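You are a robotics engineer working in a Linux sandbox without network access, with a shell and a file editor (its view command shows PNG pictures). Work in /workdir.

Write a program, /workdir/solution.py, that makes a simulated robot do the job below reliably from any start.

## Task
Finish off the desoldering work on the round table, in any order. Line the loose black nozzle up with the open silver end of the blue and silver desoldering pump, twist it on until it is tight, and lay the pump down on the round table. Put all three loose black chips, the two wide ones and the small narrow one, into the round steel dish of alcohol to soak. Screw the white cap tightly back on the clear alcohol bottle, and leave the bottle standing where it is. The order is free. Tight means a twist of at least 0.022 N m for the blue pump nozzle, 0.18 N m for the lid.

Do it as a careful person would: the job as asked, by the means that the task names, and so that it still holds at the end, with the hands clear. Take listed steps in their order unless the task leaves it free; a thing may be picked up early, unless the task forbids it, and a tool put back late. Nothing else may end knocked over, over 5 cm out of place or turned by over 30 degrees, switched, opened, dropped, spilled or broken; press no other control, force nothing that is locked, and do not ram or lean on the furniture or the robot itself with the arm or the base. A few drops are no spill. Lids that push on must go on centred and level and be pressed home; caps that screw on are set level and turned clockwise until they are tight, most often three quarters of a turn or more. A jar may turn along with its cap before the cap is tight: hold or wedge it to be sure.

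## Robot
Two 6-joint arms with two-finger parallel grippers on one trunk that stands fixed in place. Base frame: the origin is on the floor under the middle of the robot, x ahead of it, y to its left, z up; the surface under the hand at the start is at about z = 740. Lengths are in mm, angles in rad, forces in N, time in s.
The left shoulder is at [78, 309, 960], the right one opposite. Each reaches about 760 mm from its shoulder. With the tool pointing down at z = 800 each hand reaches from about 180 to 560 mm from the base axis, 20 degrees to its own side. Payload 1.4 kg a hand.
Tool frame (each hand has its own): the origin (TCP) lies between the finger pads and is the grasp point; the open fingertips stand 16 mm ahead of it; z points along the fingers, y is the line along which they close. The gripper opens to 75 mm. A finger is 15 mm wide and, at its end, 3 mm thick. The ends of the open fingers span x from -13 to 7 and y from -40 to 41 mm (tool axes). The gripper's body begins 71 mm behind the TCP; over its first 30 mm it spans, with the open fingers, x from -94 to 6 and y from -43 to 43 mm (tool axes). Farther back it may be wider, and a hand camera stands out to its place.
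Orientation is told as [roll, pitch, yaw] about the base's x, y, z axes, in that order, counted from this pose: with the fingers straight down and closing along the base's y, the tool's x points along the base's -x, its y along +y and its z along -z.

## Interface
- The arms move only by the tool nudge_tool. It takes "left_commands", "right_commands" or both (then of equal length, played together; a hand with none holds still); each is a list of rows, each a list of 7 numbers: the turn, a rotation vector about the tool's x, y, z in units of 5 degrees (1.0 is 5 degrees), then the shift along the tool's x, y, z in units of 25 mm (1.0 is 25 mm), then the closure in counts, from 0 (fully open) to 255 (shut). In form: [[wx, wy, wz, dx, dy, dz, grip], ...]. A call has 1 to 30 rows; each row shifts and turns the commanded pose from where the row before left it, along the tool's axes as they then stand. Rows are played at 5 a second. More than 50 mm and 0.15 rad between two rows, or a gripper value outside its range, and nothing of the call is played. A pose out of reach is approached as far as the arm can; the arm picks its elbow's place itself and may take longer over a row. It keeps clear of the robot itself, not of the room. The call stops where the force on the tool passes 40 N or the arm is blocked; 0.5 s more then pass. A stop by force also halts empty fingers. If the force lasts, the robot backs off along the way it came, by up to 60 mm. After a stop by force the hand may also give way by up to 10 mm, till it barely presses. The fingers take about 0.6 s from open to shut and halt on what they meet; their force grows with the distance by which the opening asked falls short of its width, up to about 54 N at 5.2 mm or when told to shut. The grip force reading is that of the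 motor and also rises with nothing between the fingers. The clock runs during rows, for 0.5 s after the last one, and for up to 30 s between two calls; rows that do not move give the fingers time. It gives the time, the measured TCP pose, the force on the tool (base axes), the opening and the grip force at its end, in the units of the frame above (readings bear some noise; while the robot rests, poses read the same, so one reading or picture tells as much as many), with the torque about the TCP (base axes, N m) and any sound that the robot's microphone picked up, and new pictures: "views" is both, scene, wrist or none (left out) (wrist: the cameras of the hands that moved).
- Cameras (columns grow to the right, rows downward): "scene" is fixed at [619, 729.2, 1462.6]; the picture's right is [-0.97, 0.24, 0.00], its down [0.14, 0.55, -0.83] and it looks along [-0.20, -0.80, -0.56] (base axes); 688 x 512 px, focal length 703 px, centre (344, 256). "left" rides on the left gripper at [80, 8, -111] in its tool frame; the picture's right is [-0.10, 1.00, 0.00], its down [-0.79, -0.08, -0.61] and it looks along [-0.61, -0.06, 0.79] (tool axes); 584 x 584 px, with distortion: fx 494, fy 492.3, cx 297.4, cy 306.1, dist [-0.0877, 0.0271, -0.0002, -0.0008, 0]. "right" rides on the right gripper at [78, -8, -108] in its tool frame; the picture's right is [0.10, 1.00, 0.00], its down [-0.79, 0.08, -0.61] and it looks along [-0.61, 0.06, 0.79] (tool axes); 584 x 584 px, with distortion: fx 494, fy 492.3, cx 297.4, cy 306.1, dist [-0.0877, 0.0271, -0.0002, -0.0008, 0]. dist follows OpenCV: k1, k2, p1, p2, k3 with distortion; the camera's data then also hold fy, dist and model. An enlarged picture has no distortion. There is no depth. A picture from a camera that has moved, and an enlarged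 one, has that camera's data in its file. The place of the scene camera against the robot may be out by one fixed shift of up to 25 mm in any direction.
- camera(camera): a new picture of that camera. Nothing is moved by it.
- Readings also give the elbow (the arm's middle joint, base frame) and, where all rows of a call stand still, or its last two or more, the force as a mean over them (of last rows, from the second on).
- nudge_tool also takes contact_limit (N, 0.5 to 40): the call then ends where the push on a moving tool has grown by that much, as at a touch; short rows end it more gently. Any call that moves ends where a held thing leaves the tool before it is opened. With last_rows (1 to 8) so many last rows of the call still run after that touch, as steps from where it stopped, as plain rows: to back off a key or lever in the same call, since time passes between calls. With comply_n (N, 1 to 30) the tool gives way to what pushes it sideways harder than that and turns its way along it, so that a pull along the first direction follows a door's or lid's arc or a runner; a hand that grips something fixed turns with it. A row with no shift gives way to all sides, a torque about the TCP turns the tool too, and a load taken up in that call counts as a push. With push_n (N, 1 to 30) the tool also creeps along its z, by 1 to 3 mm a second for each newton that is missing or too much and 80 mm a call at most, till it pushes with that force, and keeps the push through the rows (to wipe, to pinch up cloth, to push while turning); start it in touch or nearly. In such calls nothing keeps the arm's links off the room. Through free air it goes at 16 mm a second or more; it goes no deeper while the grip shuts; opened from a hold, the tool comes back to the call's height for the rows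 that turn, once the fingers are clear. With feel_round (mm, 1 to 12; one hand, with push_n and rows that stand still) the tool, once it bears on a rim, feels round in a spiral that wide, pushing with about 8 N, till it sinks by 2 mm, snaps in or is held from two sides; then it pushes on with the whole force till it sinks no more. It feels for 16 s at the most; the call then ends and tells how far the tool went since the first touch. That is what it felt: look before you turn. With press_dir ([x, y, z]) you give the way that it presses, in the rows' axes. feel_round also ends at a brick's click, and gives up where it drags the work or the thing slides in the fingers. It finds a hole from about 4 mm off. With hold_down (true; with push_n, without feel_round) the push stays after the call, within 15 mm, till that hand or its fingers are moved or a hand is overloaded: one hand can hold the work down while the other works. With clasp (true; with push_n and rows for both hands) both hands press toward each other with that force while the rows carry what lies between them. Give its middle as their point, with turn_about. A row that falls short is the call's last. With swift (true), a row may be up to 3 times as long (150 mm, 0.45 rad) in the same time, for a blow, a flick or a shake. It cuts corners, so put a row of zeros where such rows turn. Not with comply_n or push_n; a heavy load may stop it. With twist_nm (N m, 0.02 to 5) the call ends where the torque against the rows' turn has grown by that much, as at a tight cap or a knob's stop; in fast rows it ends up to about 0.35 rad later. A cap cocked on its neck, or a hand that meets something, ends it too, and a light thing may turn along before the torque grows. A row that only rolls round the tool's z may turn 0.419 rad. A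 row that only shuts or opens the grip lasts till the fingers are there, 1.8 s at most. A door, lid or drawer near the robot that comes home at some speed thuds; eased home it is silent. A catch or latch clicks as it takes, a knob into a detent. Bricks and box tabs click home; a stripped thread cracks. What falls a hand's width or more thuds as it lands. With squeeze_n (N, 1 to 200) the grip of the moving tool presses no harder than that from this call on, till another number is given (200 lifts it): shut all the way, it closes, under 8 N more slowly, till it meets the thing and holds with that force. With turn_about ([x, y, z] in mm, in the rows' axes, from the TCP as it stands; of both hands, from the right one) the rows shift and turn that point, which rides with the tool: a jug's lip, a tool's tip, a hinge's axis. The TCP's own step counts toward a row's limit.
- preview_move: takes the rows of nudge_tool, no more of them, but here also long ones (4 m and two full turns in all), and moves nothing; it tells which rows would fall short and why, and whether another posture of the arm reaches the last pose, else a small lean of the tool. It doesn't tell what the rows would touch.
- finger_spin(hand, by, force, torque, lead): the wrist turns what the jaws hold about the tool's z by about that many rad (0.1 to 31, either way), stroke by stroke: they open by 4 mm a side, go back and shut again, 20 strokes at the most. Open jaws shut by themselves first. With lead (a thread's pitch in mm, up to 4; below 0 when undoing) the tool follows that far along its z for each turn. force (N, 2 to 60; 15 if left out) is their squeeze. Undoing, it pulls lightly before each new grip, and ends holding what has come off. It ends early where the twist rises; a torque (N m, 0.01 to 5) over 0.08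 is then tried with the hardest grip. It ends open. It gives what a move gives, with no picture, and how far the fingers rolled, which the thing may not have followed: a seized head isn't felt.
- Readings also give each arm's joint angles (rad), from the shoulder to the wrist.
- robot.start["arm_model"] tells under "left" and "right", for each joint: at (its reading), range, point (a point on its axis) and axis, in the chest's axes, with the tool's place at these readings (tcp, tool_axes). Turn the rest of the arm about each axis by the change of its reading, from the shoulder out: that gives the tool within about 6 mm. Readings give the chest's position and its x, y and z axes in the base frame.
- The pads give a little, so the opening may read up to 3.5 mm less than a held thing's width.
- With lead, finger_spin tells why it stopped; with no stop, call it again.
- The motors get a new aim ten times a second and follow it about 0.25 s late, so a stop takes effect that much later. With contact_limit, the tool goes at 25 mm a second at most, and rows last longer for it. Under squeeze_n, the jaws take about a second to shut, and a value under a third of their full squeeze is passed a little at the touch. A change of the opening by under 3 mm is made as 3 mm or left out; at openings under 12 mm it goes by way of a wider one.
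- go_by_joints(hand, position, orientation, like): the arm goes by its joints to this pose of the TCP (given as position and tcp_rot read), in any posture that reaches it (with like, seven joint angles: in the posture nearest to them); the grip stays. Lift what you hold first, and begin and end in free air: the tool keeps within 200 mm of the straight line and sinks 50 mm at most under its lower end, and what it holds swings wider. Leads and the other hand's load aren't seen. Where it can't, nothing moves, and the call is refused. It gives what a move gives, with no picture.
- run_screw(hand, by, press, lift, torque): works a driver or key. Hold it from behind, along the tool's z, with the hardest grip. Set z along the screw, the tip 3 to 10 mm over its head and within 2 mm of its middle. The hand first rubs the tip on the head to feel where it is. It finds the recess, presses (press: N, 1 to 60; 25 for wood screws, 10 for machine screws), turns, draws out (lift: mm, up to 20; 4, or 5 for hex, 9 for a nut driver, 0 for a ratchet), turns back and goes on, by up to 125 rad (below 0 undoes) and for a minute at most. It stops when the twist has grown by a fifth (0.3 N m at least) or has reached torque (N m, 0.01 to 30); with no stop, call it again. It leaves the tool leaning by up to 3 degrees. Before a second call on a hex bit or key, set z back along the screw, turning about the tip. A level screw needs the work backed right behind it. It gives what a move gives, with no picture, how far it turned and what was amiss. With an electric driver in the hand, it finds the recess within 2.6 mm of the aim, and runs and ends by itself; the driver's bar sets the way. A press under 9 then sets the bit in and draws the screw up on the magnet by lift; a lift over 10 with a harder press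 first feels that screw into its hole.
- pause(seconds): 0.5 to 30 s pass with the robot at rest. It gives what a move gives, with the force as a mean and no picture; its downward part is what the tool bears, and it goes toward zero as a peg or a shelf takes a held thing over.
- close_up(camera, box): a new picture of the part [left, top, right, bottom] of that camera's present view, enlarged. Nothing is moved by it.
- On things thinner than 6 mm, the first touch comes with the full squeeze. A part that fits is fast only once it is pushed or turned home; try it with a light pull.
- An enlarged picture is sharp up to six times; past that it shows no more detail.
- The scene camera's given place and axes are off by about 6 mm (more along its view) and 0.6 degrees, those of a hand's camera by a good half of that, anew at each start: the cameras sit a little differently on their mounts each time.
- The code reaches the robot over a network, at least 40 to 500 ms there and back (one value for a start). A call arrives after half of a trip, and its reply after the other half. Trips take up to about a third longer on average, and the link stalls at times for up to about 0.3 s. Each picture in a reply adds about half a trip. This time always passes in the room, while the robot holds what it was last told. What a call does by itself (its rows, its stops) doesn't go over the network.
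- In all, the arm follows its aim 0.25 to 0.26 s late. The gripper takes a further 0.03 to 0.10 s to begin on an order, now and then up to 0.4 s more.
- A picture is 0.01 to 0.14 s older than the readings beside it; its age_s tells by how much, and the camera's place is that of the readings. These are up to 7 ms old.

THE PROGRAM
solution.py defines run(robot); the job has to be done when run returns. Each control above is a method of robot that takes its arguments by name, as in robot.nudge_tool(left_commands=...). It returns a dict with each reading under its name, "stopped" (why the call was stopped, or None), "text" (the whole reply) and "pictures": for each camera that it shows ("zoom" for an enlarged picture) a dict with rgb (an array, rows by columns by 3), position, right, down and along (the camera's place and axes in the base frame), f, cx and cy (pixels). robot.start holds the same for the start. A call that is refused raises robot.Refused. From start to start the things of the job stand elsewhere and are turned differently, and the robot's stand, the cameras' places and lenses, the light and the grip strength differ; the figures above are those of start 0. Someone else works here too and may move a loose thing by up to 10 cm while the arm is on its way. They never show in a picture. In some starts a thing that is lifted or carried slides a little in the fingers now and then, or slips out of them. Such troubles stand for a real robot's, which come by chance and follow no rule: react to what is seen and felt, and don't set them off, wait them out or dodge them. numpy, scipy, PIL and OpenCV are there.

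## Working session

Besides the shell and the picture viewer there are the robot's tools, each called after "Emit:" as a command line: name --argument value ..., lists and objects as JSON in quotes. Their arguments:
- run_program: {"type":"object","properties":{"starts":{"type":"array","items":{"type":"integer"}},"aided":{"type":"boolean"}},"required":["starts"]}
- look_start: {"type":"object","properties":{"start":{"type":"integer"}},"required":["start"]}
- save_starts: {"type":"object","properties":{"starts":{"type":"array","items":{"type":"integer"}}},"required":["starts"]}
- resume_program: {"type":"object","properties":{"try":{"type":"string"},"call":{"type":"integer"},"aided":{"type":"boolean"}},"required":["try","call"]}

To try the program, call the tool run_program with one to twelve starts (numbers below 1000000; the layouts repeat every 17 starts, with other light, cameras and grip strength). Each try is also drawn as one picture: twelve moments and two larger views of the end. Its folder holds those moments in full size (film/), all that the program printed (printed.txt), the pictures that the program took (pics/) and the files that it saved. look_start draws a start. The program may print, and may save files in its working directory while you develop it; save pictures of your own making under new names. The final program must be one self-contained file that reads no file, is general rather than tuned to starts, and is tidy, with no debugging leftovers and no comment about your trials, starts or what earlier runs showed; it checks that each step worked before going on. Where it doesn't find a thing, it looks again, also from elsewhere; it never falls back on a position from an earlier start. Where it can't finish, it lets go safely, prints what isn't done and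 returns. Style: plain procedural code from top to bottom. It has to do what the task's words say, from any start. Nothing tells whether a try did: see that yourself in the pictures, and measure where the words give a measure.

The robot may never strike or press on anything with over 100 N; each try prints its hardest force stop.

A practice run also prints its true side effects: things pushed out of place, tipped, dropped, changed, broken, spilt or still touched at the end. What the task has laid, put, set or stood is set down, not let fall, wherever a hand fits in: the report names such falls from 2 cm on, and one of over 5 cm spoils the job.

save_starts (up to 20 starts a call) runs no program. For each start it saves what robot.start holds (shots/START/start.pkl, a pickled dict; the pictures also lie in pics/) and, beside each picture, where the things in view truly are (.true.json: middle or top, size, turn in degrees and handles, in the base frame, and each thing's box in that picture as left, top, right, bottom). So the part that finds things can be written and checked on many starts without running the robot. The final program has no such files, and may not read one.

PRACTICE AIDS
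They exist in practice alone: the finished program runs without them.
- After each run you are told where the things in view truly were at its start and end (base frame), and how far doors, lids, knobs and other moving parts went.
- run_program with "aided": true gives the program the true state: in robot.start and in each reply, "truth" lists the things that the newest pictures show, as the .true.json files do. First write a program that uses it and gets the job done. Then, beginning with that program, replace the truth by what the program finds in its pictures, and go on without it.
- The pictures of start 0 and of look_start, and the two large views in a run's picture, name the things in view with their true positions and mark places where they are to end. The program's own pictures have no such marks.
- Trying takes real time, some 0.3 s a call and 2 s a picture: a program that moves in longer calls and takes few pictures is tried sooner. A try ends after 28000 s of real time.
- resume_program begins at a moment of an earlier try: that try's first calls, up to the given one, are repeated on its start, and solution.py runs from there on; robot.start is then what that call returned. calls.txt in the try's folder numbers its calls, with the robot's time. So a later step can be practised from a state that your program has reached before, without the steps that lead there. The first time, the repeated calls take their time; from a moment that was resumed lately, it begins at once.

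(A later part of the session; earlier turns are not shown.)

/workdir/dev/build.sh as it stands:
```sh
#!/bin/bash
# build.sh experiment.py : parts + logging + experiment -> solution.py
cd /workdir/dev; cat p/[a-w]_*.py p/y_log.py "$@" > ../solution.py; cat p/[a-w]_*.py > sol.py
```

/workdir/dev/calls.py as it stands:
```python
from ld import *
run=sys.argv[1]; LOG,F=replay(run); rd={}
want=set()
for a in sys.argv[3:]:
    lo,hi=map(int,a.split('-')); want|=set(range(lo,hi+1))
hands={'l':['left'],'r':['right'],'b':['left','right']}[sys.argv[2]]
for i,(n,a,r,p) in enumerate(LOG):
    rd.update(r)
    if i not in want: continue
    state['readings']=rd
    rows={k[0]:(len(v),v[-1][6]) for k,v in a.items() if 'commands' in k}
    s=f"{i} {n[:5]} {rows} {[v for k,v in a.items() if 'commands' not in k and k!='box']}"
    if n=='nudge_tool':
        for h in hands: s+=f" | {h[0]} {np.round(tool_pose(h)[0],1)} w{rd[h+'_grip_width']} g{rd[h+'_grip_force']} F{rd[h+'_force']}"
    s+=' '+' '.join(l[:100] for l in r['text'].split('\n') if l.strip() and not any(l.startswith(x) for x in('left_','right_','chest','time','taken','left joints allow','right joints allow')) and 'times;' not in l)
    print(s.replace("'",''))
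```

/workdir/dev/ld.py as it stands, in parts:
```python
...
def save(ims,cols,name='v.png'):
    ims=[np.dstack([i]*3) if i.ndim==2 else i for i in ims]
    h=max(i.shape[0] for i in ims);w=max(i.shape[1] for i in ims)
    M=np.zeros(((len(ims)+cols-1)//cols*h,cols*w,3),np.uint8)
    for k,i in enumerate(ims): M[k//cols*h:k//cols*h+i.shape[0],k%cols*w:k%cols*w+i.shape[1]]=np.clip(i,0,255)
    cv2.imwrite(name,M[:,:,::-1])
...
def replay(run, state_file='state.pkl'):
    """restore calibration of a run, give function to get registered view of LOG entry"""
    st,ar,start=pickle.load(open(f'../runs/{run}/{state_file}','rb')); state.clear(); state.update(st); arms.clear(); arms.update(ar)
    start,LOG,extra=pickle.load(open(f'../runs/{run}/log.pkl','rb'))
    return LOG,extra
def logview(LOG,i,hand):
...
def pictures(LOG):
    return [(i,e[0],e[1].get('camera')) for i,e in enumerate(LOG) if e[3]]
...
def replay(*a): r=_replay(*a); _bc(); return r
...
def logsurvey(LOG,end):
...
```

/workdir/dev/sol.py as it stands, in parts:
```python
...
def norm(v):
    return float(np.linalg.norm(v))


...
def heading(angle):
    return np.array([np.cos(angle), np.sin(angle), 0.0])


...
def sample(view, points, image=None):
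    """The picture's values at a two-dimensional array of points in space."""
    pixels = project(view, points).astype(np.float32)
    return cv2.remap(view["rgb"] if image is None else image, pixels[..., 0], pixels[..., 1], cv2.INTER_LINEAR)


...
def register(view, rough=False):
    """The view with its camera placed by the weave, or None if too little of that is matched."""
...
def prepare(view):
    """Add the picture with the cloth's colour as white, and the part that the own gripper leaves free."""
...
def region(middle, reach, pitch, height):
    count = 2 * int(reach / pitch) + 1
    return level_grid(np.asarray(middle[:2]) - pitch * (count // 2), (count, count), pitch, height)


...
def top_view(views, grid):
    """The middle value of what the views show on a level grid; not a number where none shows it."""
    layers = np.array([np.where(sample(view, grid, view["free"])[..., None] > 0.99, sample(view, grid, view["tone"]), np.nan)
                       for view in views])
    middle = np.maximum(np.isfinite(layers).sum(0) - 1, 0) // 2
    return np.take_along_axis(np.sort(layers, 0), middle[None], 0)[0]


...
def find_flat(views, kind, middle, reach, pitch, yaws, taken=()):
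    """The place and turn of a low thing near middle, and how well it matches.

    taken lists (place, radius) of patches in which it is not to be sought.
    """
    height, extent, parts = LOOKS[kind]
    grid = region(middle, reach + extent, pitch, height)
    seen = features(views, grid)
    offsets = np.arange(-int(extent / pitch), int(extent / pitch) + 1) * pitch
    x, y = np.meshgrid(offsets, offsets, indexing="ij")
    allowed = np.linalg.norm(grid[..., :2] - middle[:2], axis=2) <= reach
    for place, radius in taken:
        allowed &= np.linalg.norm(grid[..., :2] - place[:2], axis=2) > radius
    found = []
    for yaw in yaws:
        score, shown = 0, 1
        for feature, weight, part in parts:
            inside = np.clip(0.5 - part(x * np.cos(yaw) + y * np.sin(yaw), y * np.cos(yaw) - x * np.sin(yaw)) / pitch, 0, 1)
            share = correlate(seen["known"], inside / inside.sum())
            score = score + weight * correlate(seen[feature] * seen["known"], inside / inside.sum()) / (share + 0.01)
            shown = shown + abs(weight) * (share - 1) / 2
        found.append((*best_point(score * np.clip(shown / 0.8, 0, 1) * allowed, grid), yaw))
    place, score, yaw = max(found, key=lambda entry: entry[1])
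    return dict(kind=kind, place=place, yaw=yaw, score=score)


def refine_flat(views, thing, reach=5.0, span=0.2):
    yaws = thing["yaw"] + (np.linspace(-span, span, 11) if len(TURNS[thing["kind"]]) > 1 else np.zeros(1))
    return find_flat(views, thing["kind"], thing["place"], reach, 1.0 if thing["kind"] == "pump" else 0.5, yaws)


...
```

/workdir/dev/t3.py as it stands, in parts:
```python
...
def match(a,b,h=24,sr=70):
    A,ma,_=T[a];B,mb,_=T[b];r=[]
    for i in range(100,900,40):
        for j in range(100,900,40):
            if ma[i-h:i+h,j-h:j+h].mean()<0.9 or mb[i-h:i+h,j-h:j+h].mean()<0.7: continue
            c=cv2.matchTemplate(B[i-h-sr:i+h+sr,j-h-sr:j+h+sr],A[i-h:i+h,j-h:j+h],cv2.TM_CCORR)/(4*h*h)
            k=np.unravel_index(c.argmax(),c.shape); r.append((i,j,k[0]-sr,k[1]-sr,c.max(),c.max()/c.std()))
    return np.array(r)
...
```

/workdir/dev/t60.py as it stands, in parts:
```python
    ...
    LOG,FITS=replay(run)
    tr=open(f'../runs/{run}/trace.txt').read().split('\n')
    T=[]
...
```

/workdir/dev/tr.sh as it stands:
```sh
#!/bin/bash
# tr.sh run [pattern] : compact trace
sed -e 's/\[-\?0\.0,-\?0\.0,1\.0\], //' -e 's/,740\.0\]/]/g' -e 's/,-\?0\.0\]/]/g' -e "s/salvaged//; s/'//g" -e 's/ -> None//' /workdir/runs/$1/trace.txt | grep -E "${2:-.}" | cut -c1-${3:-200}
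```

View /workdir/dev/v.png

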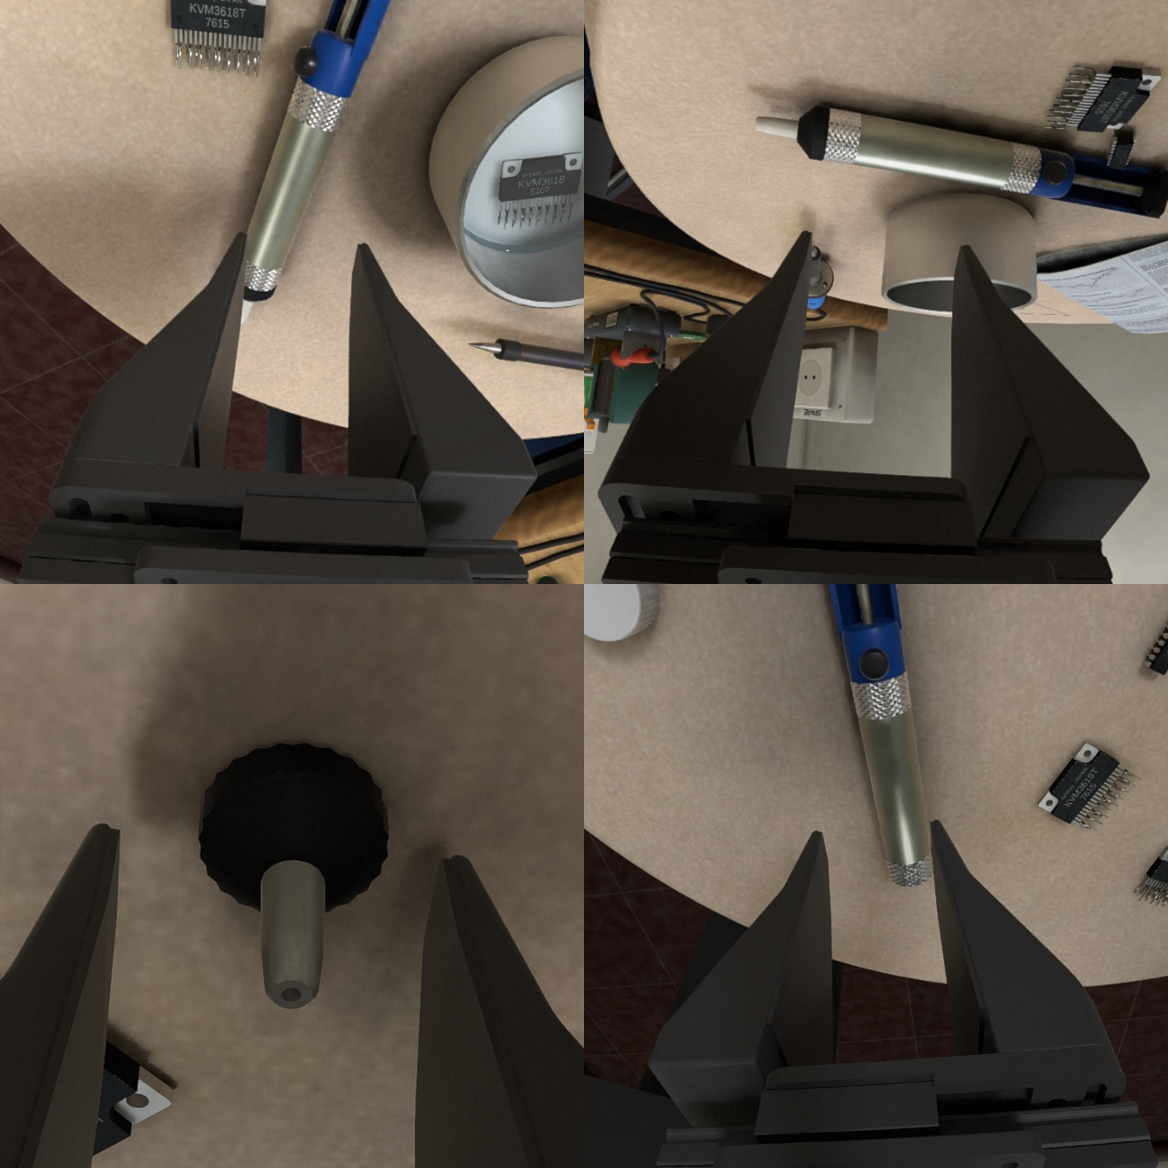

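```bash
cd /workdir/runs; grep -h "refine_flat -> (pump" 02[6-9]*/trace.txt 03*/trace.txt | sed 's/.*(pump, //' | awk '{print $3,$4,$5}' | sort | head -50; echo; for k in "far', 13.6" "whole', 24.85"; do grep -h "fit_round.*$k" 028*/trace.txt 030*/trace.txt 032*/trace.txt | sed 's/.*-> //' | sed "s/(.*$k.*)//" | awk '{print $3}' | tr -d ']' | sort | tr '\n' ' '; echo; done
```

```text
0.26) d=[-4.1,-1.1,0.0] dyaw=-0.12
0.27) d=[-4.1,-1.3,0.0] dyaw=-0.12
0.27) d=[-4.3,-1.2,0.0] dyaw=-0.16
0.27) d=[-4.6,-1.4,0.0] dyaw=-0.16
0.27) d=[-4.6,-1.8,0.0] dyaw=-0.16
0.35) d=[1.7,-4.1,0.0] dyaw=0.04
0.38) d=[-3.5,-2.3,0.0] dyaw=0.00
0.39) d=[-2.2,-3.8,0.0] dyaw=0.04
0.39) d=[-3.2,-1.2,0.0] dyaw=-0.04
0.39) d=[-4.8,-1.1,0.0] dyaw=-0.04
0.4) d=[-2.4,-3.6,0.0] dyaw=0.04
0.41) d=[-2.9,-4.9,0.0] dyaw=-0.04
0.41) d=[-4.0,-2.9,0.0] dyaw=0.00
0.42) d=[-2.2,-2.2,0.0] dyaw=0.00
0.42) d=[-2.8,-6.1,0.0] dyaw=0.00
0.42) d=[-3.5,-1.9,0.0] dyaw=0.00
0.42) d=[-4.1,-2.0,0.0] dyaw=0.00
0.42) d=[-4.3,0.0,0.0] dyaw=-0.08
0.42) d=[-4.5,-3.2,0.0] dyaw=0.00
0.43) d=[-3.0,-3.1,0.0] dyaw=0.00
0.43) d=[-3.8,-2.2,0.0] dyaw=0.00
0.43) d=[-3.9,-3.0,0.0] dyaw=0.00
0.43) d=[-4.1,-1.2,0.0] dyaw=-0.04
0.43) d=[-4.8,-2.2,0.0] dyaw=-0.04
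0.43) d=[-4.8,-3.0,0.0] dyaw=0.00
0.44) d=[-3.0,-2.2,0.0] dyaw=0.00
0.44) d=[-3.9,-3.1,0.0] dyaw=0.00
0.44) d=[-4.1,-1.0,0.0] dyaw=-0.04
0.44) d=[-4.2,-1.0,0.0] dyaw=-0.04
0.44) d=[-4.9,-2.1,0.0] dyaw=-0.04
0.44) d=[-5.4,-2.0,0.0] dyaw=-0.04
0.45) d=[-4.1,-1.2,0.0] dyaw=-0.04
0.45) d=[-5.2,-1.8,0.0] dyaw=-0.04
0.45) d=[-5.4,-1.7,0.0] dyaw=-0.04
0.47) d=[-4.7,-1.3,0.0] dyaw=-0.04
0.47) d=[-5.1,-2.1,0.0] dyaw=-0.04
0.49) d=[-3.1,-4.9,0.0] dyaw=0.00
0.64) d=[0.9,1.9,0.0] dyaw=-0.04

0.46 0.54 0.6 0.6 0.62 0.65 0.67 0.67 0.67 0.75 0.77 0.79 0.81 0.81 0.83 0.83 0.83 0.9 0.9 0.9 0.9 0.9 0.92 0.94 0.94 0.96 0.96 0.96 0.96 0.96 0.96 0.96 0.96 0.96 0.96 0.96 0.96 0.96 0.96 0.96 0.96 0.96 0.96 0.96 0.96 0.96 0.98 0.98 0.98 0.98 0.98 0.98 0.98 0.98 0.98 0.98 0.98 0.98 0.98 0.98 0.98 0.98 0.98 0.98 0.98 0.98 0.98 0.98 0.98 0.98 0.98 0.98 0.98 0.98 0.98 0.98 0.98 0.98 0.98 0.98 0.98 0.98 0.98 0.98 0.98 0.98 0.98 0.98 0.98 0.98 0.98 1.0 1.0 1.0 1.0 1.0 1.0 1.0 1.0 1.0 1.0 1.0 1.0 1.0 1.0 1.0 1.0 1.0 1.0 1.0 1.0 1.0 1.0 1.0 1.0 1.0 1.0 1.0 1.0 1.0 1.0 1.0 1.0 1.0 1.0 1.0 1.0 1.0 1.0 1.0 1.0 1.0 1.0 1.0 1.0 
0.56 0.58 0.58 0.6 0.61 0.62 0.62 0.63 0.63 0.63 0.63 0.63 0.64 0.64 0.64 0.65 0.65 0.66 0.67 0.67 0.68 0.68 0.68 0.68 0.68 0.68 0.69 0.69 0.69 0.69 0.69 0.7 0.7 0.7 0.7 0.7 0.7 0.7 0.7 0.7 0.7 0.71 0.71 0.71 0.71 0.72 0.72 0.72 0.72 0.72 0.72 0.72 0.72 0.72 0.72 0.72 0.72 0.72 0.73 0.73 0.73 0.73 0.73 0.73 0.74 0.74 0.74 0.74 0.74 0.75 0.75 0.75 0.75 0.75 0.76 0.76 0.76 0.76 0.76 0.76 0.77 0.77 0.77 0.77 0.77 0.78 0.78 0.78 0.78 0.78 0.78 0.79 0.79 0.79 0.79 0.8 0.8 0.8 0.81 0.82 0.82 0.85 0.89 
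```

```bash
cd /workdir/dev; for s in 59 61; do echo == $s; cat ../runs/032_start$s/printed.txt; ./tr.sh 032_start$s 'RAISED|DROP|STOP|unreg' 220 | head -30; done
```

```text
== 59
DROP cap [516. 125. 877.]
Could not screw the cap on the bottle: the cap sits askew in the left hand.
Could not screw the nozzle on the pump: the left hand did not get where it was sent.
DROP narrow chip [ 512. -115.  822.]
Could not put the narrow chip into the dish: the narrow chip slipped out of the right hand.
DROP nozzle [ 458. -160.  979.]
Could not screw the nozzle on the pump: the nozzle slipped out of the right hand.
[50 116.4] DROP cap [515.5 124.6 876.8]
[71 142.1] seat_cap RAISED Trouble(the cap sits askew in the left hand)
[82 164.4] set_down RAISED Trouble(the left hand did not get where it was sent)
[196 391.1] DROP narrow chip [ 512.  -115.3  822.5]
[409 716.0] STOP stopped in row 8 (right hand): the torque grew by the amount asked; the commanded pose is 
[419 727.6] STOP stopped in row 2 (right hand): the torque grew by the amount asked; the commanded pose is 
[469 836.3] DROP nozzle [ 458.4 -159.7  979.3]
[614 1149.2] STOP stopped in row 8 (right hand): the torque grew by the amount asked; the commanded pose is 
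[625 1163.1] STOP stopped in row 3 (right hand): the torque grew by the amount asked; the commanded pose is 
== 61
DROP cap [456. 197. 902.]
Could not screw the cap on the bottle: the cap slipped out of the left hand.
DROP pump [528. 181. 862.]
Could not screw the nozzle on the pump: the pump slipped out of the left hand.
Could not put a wide chip into the dish: the left hand did not get where it was sent.
DROP wide chip [516. -66. 812.]
Could not put a wide chip into the dish: the wide chip slipped out of the right hand.
Could not put the narrow chip into the dish: the dish is not where it was.
Could not screw the nozzle on the pump: the pump lay where it could not be taken in the right way.
Could not put a wide chip into the dish: the wide chip lay where it could not be taken in the right way.
[42 110.3] DROP cap [456.3 197.  902. ]
[44 114.0] seat_cap RAISED Trouble(the cap slipped out of the left hand)
[90 222.5] DROP pump [528.  181.3 861.8]
[92 225.6] best_way RAISED Trouble(the pump slipped out of the left hand)
[135 331.1] DROP wide chip [515.5 -66.  812.3]
[180 441.4] unregistered left
[334 705.9] STOP stopped in row 8 (right hand): the torque grew by the amount asked; the commanded pose is 
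[341 715.0] STOP stopped in row 3 (right hand): the torque grew by the amount asked; the commanded pose is 
[374 777.3] best_way RAISED Trouble(the pump lay where it could not be taken in the right way)
[449 940.4] best_way RAISED Trouble(the wide chip lay where it could not be taken in the right way)
[601 1245.5] STOP stopped in row 8 (right hand): the torque grew by the amount asked; the commanded pose is 
[611 1257.7] STOP stopped in row 3 (right hand): the torque grew by the amount asked; the commanded pose is 
```

```bash
cd /workdir/dev; ./tr.sh 032_start59 . 220 | awk -F'[][ ]' '$2>=44 && $2<=112' | head -50; echo; ./tr.sh 032_start61 . 220 | awk -F'[][ ]' '$2>=66 && $2<=215' | grep -v stroke_range | head -70
```

```text
[45 112.8] fit_round -> [[516.6,122.7], 0.72] (whole, 24.85, 70.1) d=[-0.04,0.03]
[46 112.8] fit_round -> [[2.1,-0.0,19.0], [-0.2,-0.0,-0.98], 1.0] (far, 13.6, 15.5) d=[-0.65,0.01,0.48]
[49 116.4] fit_round -> [[516.6,122.7], 0.7] (whole, 24.85, 70.1) d=[-0.05,0.0]
[50 116.4] fit_round -> [[2.1,-0.0,19.1], [-0.2,-0.0,-0.98], 1.0] (far, 13.6, 15.5) d=[-0.08,-0.03,0.11]
[50 116.4] DROP cap [515.5 124.6 876.8]
[58 128.9] touch left cap from [-0.5,-0.5,8.9] miss [-1.3,0.6,8.1] foot [515.3,123.3,874.6] F [3.8, -1.7, 5.5]
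[64 136.1] touch left cap from [-0.4,-0.6,9.1] miss [-0.3,0.4,8.8] foot [516.5,123.1,875.3] F [10.0, -4.1, 5.1]
[66 139.3] touch left cap from [-0.4,0.0,9.4] miss [-0.0,0.8,9.0] foot [516.7,123.5,875.5] F [6.0, -2.5, 3.7]
[70 142.1] fit_round -> [[518.0,122.1], 0.58] (whole, 24.85, 70.1) d=[1.4,-0.6]
[71 142.1] fit_round -> [[-2.1,-0.6,19.1], [-0.21,-0.01,-0.98], 0.46] (far, 13.6, 15.5) d=[-4.2,-0.5,-0.1]
[71 142.1] seat_cap RAISED Trouble(the cap sits askew in the left hand)
[82 164.4] touch left cap from [4.0,-5.2,10.4] miss [5.6,-4.0,9.6] foot [385.0,40.3,746.4] F [2.8, -2.5, 10.1]
[82 164.4] set_down RAISED Trouble(the left hand did not get where it was sent)
[90 176.6] touch left cap from [0.4,-0.6,10.5] miss [0.7,-0.0,10.1] foot [379.8,44.6,746.9] F [-2.0, 1.6, 7.9]
[92 180.2] set_down left 

[71 173.5] find -> (dish, [542.6,-33.6], 0.0, 0.73) 
[71 173.5] find -> (bottle, [458.5,200.9], 0.0, 0.5) 
[71 173.5] find -> (cap, [399.8,62.7], 0.0, 0.88) 
[71 173.5] find -> (pump, [454.2,71.4], 0.69, 0.67) 
[71 173.5] find -> (nozzle, [403.0,-36.9], 0.0, 0.93) 
[71 173.5] find -> (nozzle, [453.9,-102.4], 0.0, 0.59) 
[71 173.5] find -> (nozzle, [515.7,-150.6], 0.0, 0.52) 
[71 173.5] find -> (nozzle, [708.2,-57.5], 0.0, 0.42) 
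[71 173.5] fit_nozzle -> (nozzle, [403.5,-36.2], 0.0, 0.72) 
[71 173.5] fit_nozzle -> (nozzle, [455.5,-103.0], 0.0, 0.44) 
[71 173.5] fit_nozzle -> (nozzle, [517.8,-150.6], 0.0, 0.38) 
[71 173.5] fit_nozzle -> (fallen nozzle, [705.6,-60.2], 3.14, 0.19) 
[71 173.5] find -> (wide chip, [457.9,-102.4], 1.65, 0.88) 
[71 173.5] find -> (wide chip, [513.6,-153.1], 0.18, 0.85) 
[71 173.5] find -> (narrow chip, [475.6,-7.1], 0.38, 0.88) 
[71 173.5] stand_up nozzle 
[75 200.3] refine_flat -> (pump, [455.2,73.3], 0.65, 0.64) d=[0.9,1.9] dyaw=-0.04
[86 212.8] touch left None from [-1.1,-0.8,1.5] miss [1.3,1.4,0.5] foot None F [-3.1, 1.4, 1.7]
[88 216.1] pick_up (pump, [454.2,71.4], 0.69, 0.67) [left, -0.25, 0.0] w=18.2 foot=[-25.0,6.8,18.6]
[90 222.5] DROP pump [528.  181.3 861.8]
[92 225.6] best_way RAISED Trouble(the pump slipped out of the left hand)
[121 287.6] find -> (dish, [542.6,-33.6], 0.0, 0.73) 
[121 287.6] find -> (bottle, [458.5,201.1], 0.0, 0.45) 
[121 287.6] find -> (cap, [393.2,80.9], 0.0, 0.87) 
[121 287.6] find -> (pump, [534.1,180.2], 0.84, 0.68) 
[121 287.6] find -> (nozzle, [403.0,-37.0], 0.0, 0.93) 
[121 287.6] find -> (nozzle, [453.9,-102.8], 0.0, 0.6) 
[121 287.6] find -> (nozzle, [515.7,-150.8], 0.0, 0.52) 
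[121 287.6] find -> (nozzle, [476.2,-8.9], 0.0, 0.41) 
[121 287.6] fit_nozzle -> (nozzle, [403.5,-36.3], 0.0, 0.72) 
[121 287.6] fit_nozzle -> (nozzle, [455.4,-103.4], 0.0, 0.45) 
[121 287.6] fit_nozzle -> (nozzle, [517.8,-150.7], 0.0, 0.38) 
[121 287.6] fit_nozzle -> (nozzle, [476.2,-7.3], 0.0, 0.38) 
[121 287.6] find -> (wide chip, [457.8,-102.3], 1.65, 0.88) 
[121 287.6] find -> (wide chip, [513.5,-153.1], 0.18, 0.85) 
[121 287.6] find -> (narrow chip, [475.6,-7.0], 0.38, 0.88) 
[121 287.6] best_way (wide chip, [457.8,-102.3], 1.65, 0.88) ... -> [right, -1.57, 0.25] 
[124 313.8] refine_flat -> (wide chip, [457.8,-102.4], 1.65, 0.85) d=[-0.02,-0.04] dyaw=0.00
[131 322.4] touch right None from [-0.6,-0.6,3.0] miss [-0.98,0.14,-0.29] foot None F [-4.4, -3.1, 1.7]
[133 326.4] pick_up (wide chip, [457.8,-102.3], 1.65, 0.88) [right, -1.57, 0.25] w=30.1 foot=[5.5,-0.0,16.8]
[133 326.4] plan_release -> [[548.8,-39.9,771.0], M, M] 
[135 331.1] DROP wide chip [515.5 -66.  812.3]
[164 395.5] find -> (dish, [542.6,-33.6], 0.0, 0.72) 
[164 395.5] find -> (bottle, [458.5,201.1], 0.0, 0.45) 
[164 395.5] find -> (cap, [393.2,80.9], 0.0, 0.87) 
[164 395.5] find -> (pump, [534.1,180.3], 0.84, 0.68) 
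[164 395.5] find -> (nozzle, [402.9,-36.8], 0.0, 0.94) 
[164 395.5] find -> (nozzle, [497.1,-93.1], 0.0, 0.66) 
[164 395.5] find -> (nozzle, [515.6,-150.5], 0.0, 0.52) 
[164 395.5] find -> (nozzle, [669.9,-218.2], 0.0, 0.44) 
[164 395.5] fit_nozzle -> (nozzle, [403.5,-36.2], 0.0, 0.72) 
[164 395.5] fit_nozzle -> (nozzle, [498.6,-94.1], 0.0, 0.5) 
[164 395.5] fit_nozzle -> (nozzle, [517.7,-150.5], 0.0, 0.38) 
[164 395.5] fit_nozzle -> (nozzle, [673.6,-227.5], 0.0, 0.27) 
[164 395.5] find -> (wide chip, [513.5,-153.0], 0.18, 0.85) 
[164 395.5] find -> (wide chip, [500.9,-96.7], 0.75, 0.72) 
[164 395.5] find -> (narrow chip, [475.6,-7.0], 0.38, 0.89) 
[164 395.5] best_way (narrow chip, [475.6,-7.0], 0.38, 0.89) ... -> [left, -1.32, 0.7] 
[168 422.6] refine_flat -> (narrow chip, [476.1,-7.6], 0.42, 0.77) d=[0.46,-0.59] dyaw=0.04
[174 429.8] touch left None from [0.5,0.6,3.4] miss [0.4,-1.1,1.5] foot None F [-0.2, -0.7, 1.8]
[176 433.4] pick_up (narrow chip, [475.6,-7.0], 0.38, 0.89) [left, -1.32, 0.7] w=19.3 foot=[8.1,-0.0,17.5]
[176 433.4] plan_release -> [[555.5,-38.3,770.6], M, M] 
[180 441.4] unregistered left
[180 441.4] find -> (dish, [551.7,-42.8], 0.0, 0.34) 
[188 456.7] touch left narrow chip from [1.4,-1.3,10.6] miss [2.1,-0.1,2.3] foot [473.4,3.4,738.3] F [-1.8, 0.9, 3.1]
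[190 459.7] set_down left 
```

```bash
cd /workdir/dev; python3 calls.py 032_start61 l 88-97 | cut -c1-220; cat > t82.py <<'E'
from ld import *
ims=[]
for run in ('032_start58','032_start62','032_start57','032_start61'):
    LOG,F=replay(run)
    txt=open(f'../runs/{run}/trace.txt').read().split('\n')
    l=[t for t in txt if 'find -> ' in t and "(dish" in t.replace("'",'')]
    import re
    P=pictures(LOG)
    ends=[int(t[1:].split()[0]) for t in txt if 'find -> ' in t and '(bottle' in t.replace("'",'')]
    end=ends[-1]
    t=[t for t in l if t.startswith(f'[{end} ')][0]
    xy=np.array(eval(re.search(r'dish, (\[.*?\])',t.replace("'",'')).group(1)))
    views=logsurvey(LOG,end)
    g=region(xy,50,0.35,6.0)
    tv=top_view(views,g)
    ims.append(np.nan_to_num(tv)*150)
    best=sorted(views,key=lambda v:norm((v['C']-xy)[:2])/(v['C'][2]-740))[:3]
    for v in best: ims.append(sample(v,g,v['tone'])*150)
save(ims,4)
E
python3 t82.py
```

```text
88 nudge {l: (8, 255)} [] | l [428.8  54.6 876. ] w18.2 g43.4 F[-0.3, -0.1, -2.6] 
89 nudge {l: (7, 255)} [] | l [517.5 157.7 880.5] w18.2 g43.6 F[-3.0, -0.1, -0.8] 
90 nudge {l: (1, 166)} [200] | l [517.6 157.6 882.8] w26.0 g0.1 F[-7.8, 2.2, -2.1] 
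91 nudge {l: (1, 255)} [45] | l [517.3 157.7 881.9] w0.0 g43.8 F[-4.5, 0.0, -1.2] 
92 nudge {l: (1, 204)} [200] | l [516.8 157.5 877.2] w15.0 g0.1 F[3.8, -1.6, 0.0] 
93 nudge {l: (2, 204)} [] | l [537.4 151.8 900.8] w15.0 g0.2 F[-14.6, 4.3, -5.2] 
94 nudge {l: (21, 204)} [] | l [421.3 431.8 996.9] w15.0 g0.1 F[6.2, 2.8, 2.2] left hand out of reach, approached as far as the arm can: row 11 (row 11: joint 4 at its end (1 is a
95 nudge {l: (10, 204)} [] | l [ 123.9  483.3 1021.9] w15.0 g0.0 F[2.8, 3.0, 2.3] 
96 nudge {l: (1, 0)} [200] | l [ 124.4  483.  1021.9] w75.0 g0.1 F[0.7, 2.4, 1.5] 
97 nudge {l: (13, 0)} [] | l [428.  256.7 955.6] w75.0 g0.0 F[-9.4, 1.2, -2.7] 
```

View /workdir/dev/v.png

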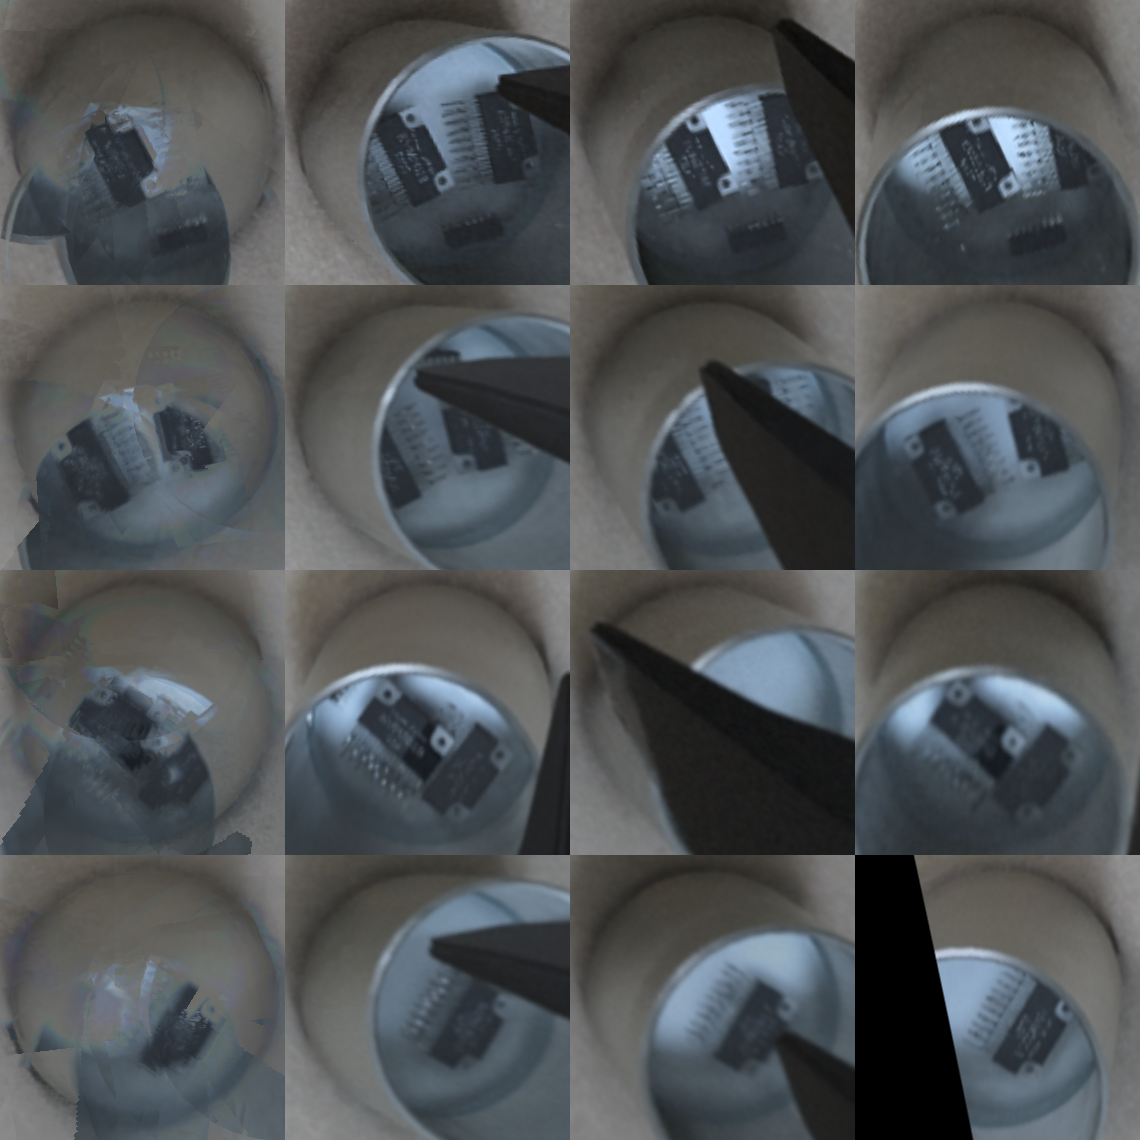

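```bash
cd /workdir/dev; cat > t83.py <<'E'
from ld import *
import re,ed
src=open('sol.py').read()
rng=np.random.default_rng(0)
import inspect
code=inspect.getsource(sol.find_flat).replace('shown / 0.8','shown / LEAST')
sol.LEAST=0.8; exec(code,sol.__dict__)
runs=sorted(glob.glob('../runs/030_*')+glob.glob('../runs/032_*'))
for r in runs:
    run=os.path.basename(r)
    txt=open(r+'/trace.txt').read().replace("'",'').split('\n')
    LOG=None; done=0
    for t in txt:
        m=re.match(r'\[(\d+) .*refine_flat -> \(pump, (\[.*?\]), (\S+), (\S+)\) d=(\[.*?\]) dyaw=(\S+)',t)
        if not m or done>=2: continue
        done+=1
        if LOG is None: LOG,F=replay(run)
        i=int(m.group(1)); place=np.array(eval(m.group(2)))-eval(m.group(5)); yaw=float(m.group(3))-float(m.group(6))
        c=[p for p in pictures(LOG) if p[0]<i][-1]
        v=logview(LOG,c[0],c[2]); v=prepare(register(v) or v)
        out=[]
        for L in (0.8,0.35):
            sol.LEAST=L
            s=sol.refine_flat([v],dict(kind='pump',place=place,yaw=yaw),14)
            d=s['place']-place
            out.append(f"{s['score']:.2f} along {d@heading(yaw):.1f} across {d@heading(yaw+np.pi/2):.1f} dyaw {s['yaw']-yaw:.2f}")
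        neg=[]
        for k in range(8):
            off=rng.uniform(25,70)*heading(k*np.pi/4+yaw)
            v2=dict(v,C=v['C']+off)
            s=sol.refine_flat([v2],dict(kind='pump',place=place,yaw=yaw),14)
            neg.append((round(s['score'],2),round(norm(s['place']-place))))
        print(run,*out,max(neg),max([n for n in neg if n[1]<=8],default=None),sep=' | ')
E
./build.sh; python3 t83.py
```

```text
030_start36 | 0.39 along -3.2 across 1.0 dyaw -0.04 | 0.51 along -3.0 across 0.9 dyaw -0.04 | (0.28, 13) | None
030_start43 | 0.41 along -4.9 across -0.1 dyaw 0.00 | 0.51 along -3.6 across -0.2 dyaw 0.00 | (0.34, 13) | None
030_start44 | 0.44 along -5.4 across 2.0 dyaw -0.04 | 0.53 along -5.2 across 2.0 dyaw -0.04 | (0.4, 13) | (0.09, 6)
030_start46 | 0.43 along -5.0 across 1.2 dyaw -0.04 | 0.52 along -3.7 across 0.5 dyaw 0.00 | (0.21, 13) | None
030_start47 | 0.43 along -4.9 across -0.3 dyaw 0.00 | 0.54 along -3.5 across -0.4 dyaw 0.00 | (0.42, 13) | (0.0, 6)
030_start47 | 0.42 along -4.5 across 0.9 dyaw 0.00 | 0.54 along -4.2 across 0.8 dyaw 0.00 | (0.27, 13) | (0.17, 8)
030_start48 | 0.43 along -5.1 across 1.1 dyaw -0.04 | 0.51 along -4.5 across 1.5 dyaw -0.04 | (0.42, 13) | None
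030_start49 | 0.42 along -3.2 across 2.7 dyaw -0.08 | 0.53 along -3.0 across 2.6 dyaw -0.08 | (0.3, 13) | None
030_start52 | 0.42 along -5.1 across 0.8 dyaw 0.00 | 0.52 along -3.9 across 0.6 dyaw 0.00 | (0.35, 13) | (0.0, 7)
030_start55 | 0.43 along -4.0 across 1.6 dyaw -0.04 | 0.55 along -3.8 across 1.6 dyaw -0.04 | (0.35, 13) | (0.0, 3)
030_start56 | 0.38 along -4.2 across 0.2 dyaw 0.00 | 0.49 along -3.6 across 0.5 dyaw 0.00 | (0.14, 9) | (0.08, 8)
032_start57 | 0.47 along -5.8 across 1.9 dyaw -0.04 | 0.55 along -3.9 across 2.1 dyaw -0.04 | (0.46, 13) | None
032_start58 | 0.47 along -5.3 across 1.5 dyaw -0.04 | 0.55 along -5.1 across 1.4 dyaw -0.04 | (0.44, 13) | (0.19, 6)
032_start58 | 0.45 along -5.3 across 2.0 dyaw -0.04 | 0.53 along -3.9 across 1.8 dyaw -0.04 | (0.45, 13) | (0.0, 5)
032_start59 | 0.45 along -5.2 across 2.0 dyaw -0.04 | 0.53 along -3.9 across 1.8 dyaw -0.04 | (0.3, 13) | None
032_start59 | 0.39 along -4.4 across 2.4 dyaw -0.04 | 0.47 along 5.0 across 1.2 dyaw 0.00 | (0.37, 13) | (0.0, 7)
032_start60 | 0.39 along -3.9 across -2.0 dyaw 0.04 | 0.51 along -2.7 across -2.2 dyaw 0.04 | (0.38, 13) | None
032_start60 | 0.27 along -2.3 across 4.2 dyaw -0.16 | 0.37 along -1.7 across 4.1 dyaw -0.12 | (0.29, 14) | None
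032_start61 | 0.64 along 2.0 across 1.0 dyaw -0.04 | 0.69 along 2.5 across 1.8 dyaw -0.04 | (0.44, 13) | None
032_start61 | 0.49 along -5.7 across -1.0 dyaw 0.00 | 0.53 along -4.5 across -0.9 dyaw 0.00 | (0.47, 13) | (0.19, 8)
032_start62 | 0.40 along -4.0 across -1.6 dyaw 0.04 | 0.52 along -2.9 across -1.7 dyaw 0.04 | (0.32, 13) | None
032_start62 | 0.35 along -4.6 across -0.4 dyaw 0.04 | 0.44 along -3.2 across -1.3 dyaw 0.08 | (0.27, 13) | (0.1, 5)
```

```bash
cd /workdir/dev; ./tr.sh 032_start60 . 220 | awk -F'[][ ]' '$2>=426 && $2<=545' | grep -v -E "stroke_range|find -> .(nozzle|wide|narrow)|fit_nozzle" | tail -32
```

```text
[426 956.4] find -> (dish, [509.4,-68.6], 0.0, 0.73) 
[426 956.4] find -> (bottle, [417.7,187.4], 0.0, 0.53) 
[426 956.4] find -> (cap, [345.8,129.8], 0.0, 0.87) 
[426 956.4] find -> (pump, [421.3,-61.8], 1.36, 0.61) 
[426 956.4] stand_up cap 
[426 956.4] best_way (cap, [345.8,129.8], 0.0, 0.87) ... -> [left, 5.5, 0.19] 
[431 978.7] fit_round -> [[346.0,129.6], 0.96] (far, 13.6, 15.5) d=[0.21,-0.17]
[437 984.0] fit_round -> [[345.9,129.7], 1.0] (far, 13.6, 15.5) d=[-0.11,0.13]
[439 987.1] touch left None from [-0.3,-0.4,2.7] miss [1.2,1.0] foot None F [-3.6, 1.6, 2.8]
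[441 990.2] pick_up (cap, [345.9,129.7], 0.0, 0.87) [left, 5.5, 0.19] w=26.7 foot=[3.7,-0.0,19.2]
[446 997.1] fit_round -> [[418.2,187.3], 0.77] (whole, 24.85, 70.1) d=[0.47,-0.07]
[447 997.1] fit_round -> [[2.4,-0.1,19.5], [-0.19,-0.0,-0.98], 1.0] (far, 13.6, 15.5) d=[-1.3,-0.1,0.3]
[450 1000.2] fit_round -> [[417.8,187.5], 0.68] (whole, 24.85, 70.1) d=[-0.4,0.16]
[451 1000.2] fit_round -> [[2.3,-0.1,19.5], [-0.19,-0.0,-0.98], 1.0] (far, 13.6, 15.5) d=[-0.07,-0.02,0.08]
[458 1009.0] touch left cap from [1.7,0.4,10.4] miss [0.4,-0.8,5.0] foot [418.2,186.6,871.5] F [2.0, -1.1, 6.7]
[463 1015.0] touch left cap from [-0.5,-0.5,8.7] miss [1.2,0.7,5.1] foot [419.1,188.2,871.6] F [-0.7, -0.5, 4.8]
[471 1023.8] touch left cap from [0.3,-0.9,10.4] miss [1.5,0.2,5.2] foot [419.3,187.7,871.7] F [3.5, -0.8, 6.1]
[475 1026.1] fit_round -> [[417.7,187.6], 0.73] (whole, 24.85, 70.1) d=[-0.05,0.11]
[476 1026.1] fit_round -> [[2.3,-0.1,19.6], [-0.19,-0.0,-0.98], 0.96] (far, 13.6, 15.5) d=[-0.01,-0.0,0.02]
[478 1030.1] touch left cap from [0.3,-0.4,9.3] miss [0.6,0.1,4.9] foot [418.3,187.6,871.4] F [0.0, 0.3, 2.9]
[486 1039.1] touch left cap from [1.7,-0.2,10.1] miss [1.0,-0.7,4.8] foot [418.8,186.9,871.3] F [4.3, -1.1, 6.2]
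[494 1047.8] touch left cap from [0.1,0.6,9.3] miss [0.9,-1.2,4.9] foot [418.8,186.3,871.4] F [0.5, -1.1, 4.8]
[498 1050.2] fit_round -> [[417.8,187.6], 0.69] (whole, 24.85, 70.1) d=[0.12,-0.04]
[499 1050.2] fit_round -> [[2.3,-0.1,19.6], [-0.19,-0.0,-0.98], 0.98] (far, 13.6, 15.5) d=[-0.02,-0.01,0.02]
[506 1059.0] touch left cap from [0.9,0.4,9.4] miss [1.0,-1.0,1.3] foot [418.9,186.8,867.8] F [0.8, 0.4, 2.0]
[507 1060.5] touch left cap from [1.0,-1.0,7.8] miss [1.5,-0.2,1.6] foot [419.4,187.7,861.6] F [0.1, 0.4, 2.0]
[507 1060.5] seat_cap [1.5,0.1,121.6]
[511 1070.2] plan_tightening -> ... [left, 1.43, 1.15, [2.0, 0.6]]
[514 1074.9] fit_round -> [[418.5,188.1], 0.72] (whole, 24.85, 70.1) d=[0.63,0.57]
[524 1091.8] fit_round -> [[420.1,187.0,865.0], [0.01,0.01,1.0], 0.93] (sides, 13.8, 2, 14) d=[1.6,-1.1,3.0]
[527 1094.6] fit_round -> [[420.0,189.6,870.1], 0.86] (sides, 13.8, 2, 14) d=[-0.1,2.5,5.1]
```

```bash
cd /workdir/dev; for r in ../runs/028* ../runs/030* ../runs/032*; do echo -n "$(basename $r): "; grep "fit_round.*sides', 13.8" $r/trace.txt | sed "s/.*-> \[\[//; s/\], \[.*\], \([01]\.[0-9]*\)\].*d=/ \1 /" | awk '{split($1,a,","); printf "z%s %s %s  ", a[3], $2, $3}'; echo; done | cut -c1-260
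```

```text
028_start108: z865.1 0.97 [0.5,-2.1,3.1]  z864.5 0.88 [-1.8,1.4,-0.5]  z864.0 0.89 [-0.02,-0.15,-0.51]  z863.7 0.79 [0.14,-0.31,-0.29]  z862.2 0.9 [0.5,-1.3,-1.5]  z862.9 0.88 [-2.9,0.0,0.7]  
028_start110: z863.8 0.85 [0.0,-0.3,1.8]  z863.1 0.85 [-1.7,0.7,-0.7]  z863.3 0.85 [2.8,-0.9,0.2]  z861.9 0.83 [-0.1,0.0,-1.4]  z861.1 0.86 [-1.4,-0.0,-0.8]  z860.7 0.83 [-0.37,-0.81,-0.41]  
028_start113: z865.3 0.94 [3.1,-0.9,3.3]  z865.3 0.93 [-1.2,0.6,0.0]  z864.0 0.94 [1.1,-0.6,-1.3]  z863.4 0.94 [1.7,-0.3,-0.6]  z862.5 0.92 [-1.1,1.2,-0.9]  z862.4 0.92 [-2.2,0.1,-0.2]  
028_start118: z863.8 0.89 [2.5,-3.6,1.8]  z862.7 0.92 [-1.1,1.6,-1.1]  z862.1 0.9 [-0.4,0.06,-0.59]  z861.1 0.93 [0.8,-1.2,-1.0]  z860.6 0.9 [-1.1,0.2,-0.5]  z860.7 0.89 [-0.32,-0.97,0.11]  
028_start122: z862.4 0.93 [0.4,-3.3,0.4]  z861.7 0.86 [-1.3,2.1,-0.7]  z861.0 0.88 [1.5,-0.2,-0.8]  z860.7 0.92 [1.6,-1.3,-0.3]  z859.4 0.9 [-1.9,0.4,-1.3]  z858.7 0.88 [-2.4,0.0,-0.7]  
028_start127: z864.5 0.89 [-0.6,-2.2,2.5]  z863.5 0.86 [-1.7,1.7,-1.1]  z863.7 0.79 [-0.45,-0.31,0.27]  z862.9 0.81 [-1.6,-2.9,-0.8]  z862.8 0.78 [0.1,-3.0,-0.1]  z861.9 0.76 [-2.1,-0.7,-0.8]  
030_start36: z864.0 0.97 [5.6,0.4,2.0]  z863.6 0.92 [-1.3,0.7,-0.4]  z862.7 0.92 [1.3,1.2,-0.8]  z862.5 0.9 [-0.65,0.18,-0.23]  z862.4 0.89 [1.0,1.1,-0.1]  z861.9 0.93 [-2.3,0.1,-0.5]  
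030_start43: z865.4 0.93 [0.3,-1.6,3.4]  z864.4 0.93 [-2.2,1.3,-1.0]  z863.8 0.9 [1.4,1.1,-0.6]  z863.1 0.9 [-0.5,-1.5,-0.7]  z862.8 0.92 [1.9,-0.4,-0.3]  z862.3 0.83 [-0.1,2.1,-0.5]  
030_start44: z864.2 0.81 [-1.1,-3.4,2.2]  z863.5 0.82 [-1.7,1.7,-0.7]  z863.2 0.74 [0.87,0.27,-0.29]  z861.6 0.78 [-0.1,-0.0,-1.5]  z861.1 0.78 [0.2,-1.2,-0.6]  z860.6 0.75 [-0.53,-0.35,-0.48]  
030_start46: z865.6 0.79 [-0.4,-1.4,3.6]  z865.4 0.72 [-1.6,1.1,-0.2]  z865.7 0.75 [0.52,0.63,0.33]  z864.6 0.74 [1.9,-1.5,-1.1]  z863.9 0.74 [-0.71,-0.55,-0.77]  z863.6 0.76 [-3.3,-1.1,-0.3]  
030_start47: z861.2 0.83 [-4.0,-2.0,-0.8]  z859.6 0.76 [-1.3,1.4,-1.6]  z860.1 0.75 [1.4,-1.0,0.5]  z858.8 0.76 [0.2,1.2,-1.2]  z858.5 0.79 [0.39,-0.54,-0.3]  z859.4 0.74 [0.4,-1.7,0.9]  z858.5 0.75 [-2.5,-0.0,-0.9]  z858.2 0.78 [-0.24,0.18,-0.35]  
030_start48: z866.2 0.93 [1.5,-1.8,4.2]  z866.7 0.9 [-1.1,1.3,0.4]  z867.2 0.93 [-1.1,1.8,0.5]  z864.9 0.93 [0.2,-0.4,-2.3]  z863.9 0.93 [0.88,-0.3,-0.98]  z864.5 0.92 [-1.2,-0.7,0.6]  
030_start49: z864.4 0.96 [-1.0,-0.0,2.4]  z864.4 0.89 [-0.82,0.15,-0.02]  z863.1 0.92 [1.1,-0.6,-1.3]  z862.3 0.92 [0.8,-1.5,-0.8]  z861.0 0.93 [0.8,0.6,-1.3]  z861.2 0.92 [-0.76,-0.26,0.25]  
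030_start52: z865.5 0.99 [1.0,-1.9,3.5]  z864.9 0.9 [-0.74,0.8,-0.66]  z864.5 0.9 [0.7,-1.3,-0.4]  z863.1 0.88 [0.1,-1.6,-1.4]  z862.3 0.92 [0.14,0.07,-0.75]  z862.9 0.93 [-0.55,-0.47,0.56]  
030_start55: z863.1 0.96 [0.6,-0.8,1.1]  z863.0 0.93 [-1.5,0.9,-0.1]  z861.8 0.93 [2.4,-0.3,-1.2]  z861.6 0.88 [1.2,0.4,-0.2]  z861.1 0.92 [1.2,0.8,-0.5]  z860.0 0.88 [-3.3,0.6,-1.1]  
030_start56: z863.2 0.83 [2.0,-1.2,1.2]  z862.9 0.85 [-1.3,1.8,-0.3]  z862.7 0.83 [3.1,1.0,-0.2]  z862.9 0.85 [0.99,0.39,0.21]  z861.0 0.85 [-0.5,0.6,-1.9]  z861.4 0.83 [-3.6,1.3,0.3]  
032_start57: z856.1 0.42 [-0.2,2.7,-5.9]  z857.3 0.57 [-1.5,3.1,-4.7]  z855.1 0.47 [-0.2,0.1,-2.2]  z856.8 0.49 [-0.6,0.3,-5.2]  z856.9 0.57 [0.2,0.0,-5.1]  z854.8 0.5 [-0.2,-0.8,-2.0]  z856.1 0.42 [-1.0,0.5,-5.9]  
032_start58: z866.0 0.85 [0.3,-1.3,4.0]  z865.2 0.88 [-1.5,0.7,-0.8]  z864.9 0.85 [-0.4,-1.2,-0.3]  z865.0 0.79 [-1.1,-1.4,0.1]  z863.4 0.89 [0.6,-0.4,-1.6]  z863.3 0.86 [-0.94,-0.84,-0.11]  
032_start59: z865.2 0.79 [-0.8,-1.8,3.2]  z864.5 0.75 [-1.2,1.0,-0.7]  z863.9 0.89 [0.1,-1.9,-0.6]  z863.2 0.96 [0.9,-3.1,-0.8]  z862.3 0.78 [-0.91,-0.53,-0.87]  z862.1 0.68 [-2.9,-0.5,-0.2]  
032_start60: z865.0 0.93 [1.6,-1.1,3.0]  z870.1 0.86 [-0.1,2.5,5.1]  z864.7 0.94 [-0.0,-0.7,2.7]  z864.0 0.9 [-1.9,0.9,-0.7]  z862.1 0.9 [0.1,2.3,-1.8]  z863.5 0.93 [1.1,-0.7,1.4]  z861.5 0.92 [1.3,-0.2,-2.0]  z862.0 0.89 [-2.4,2.8,0.5]  
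032_start61: z862.7 0.82 [-1.6,-2.9,0.7]  z862.0 0.72 [-1.5,2.6,-0.7]  z861.2 0.69 [0.21,0.23,-0.83]  z861.2 0.69 [1.1,-1.9,0.0]  z860.0 0.75 [-0.9,-0.1,-1.2]  z860.1 0.72 [-2.4,1.1,0.1]  
032_start62: 
```

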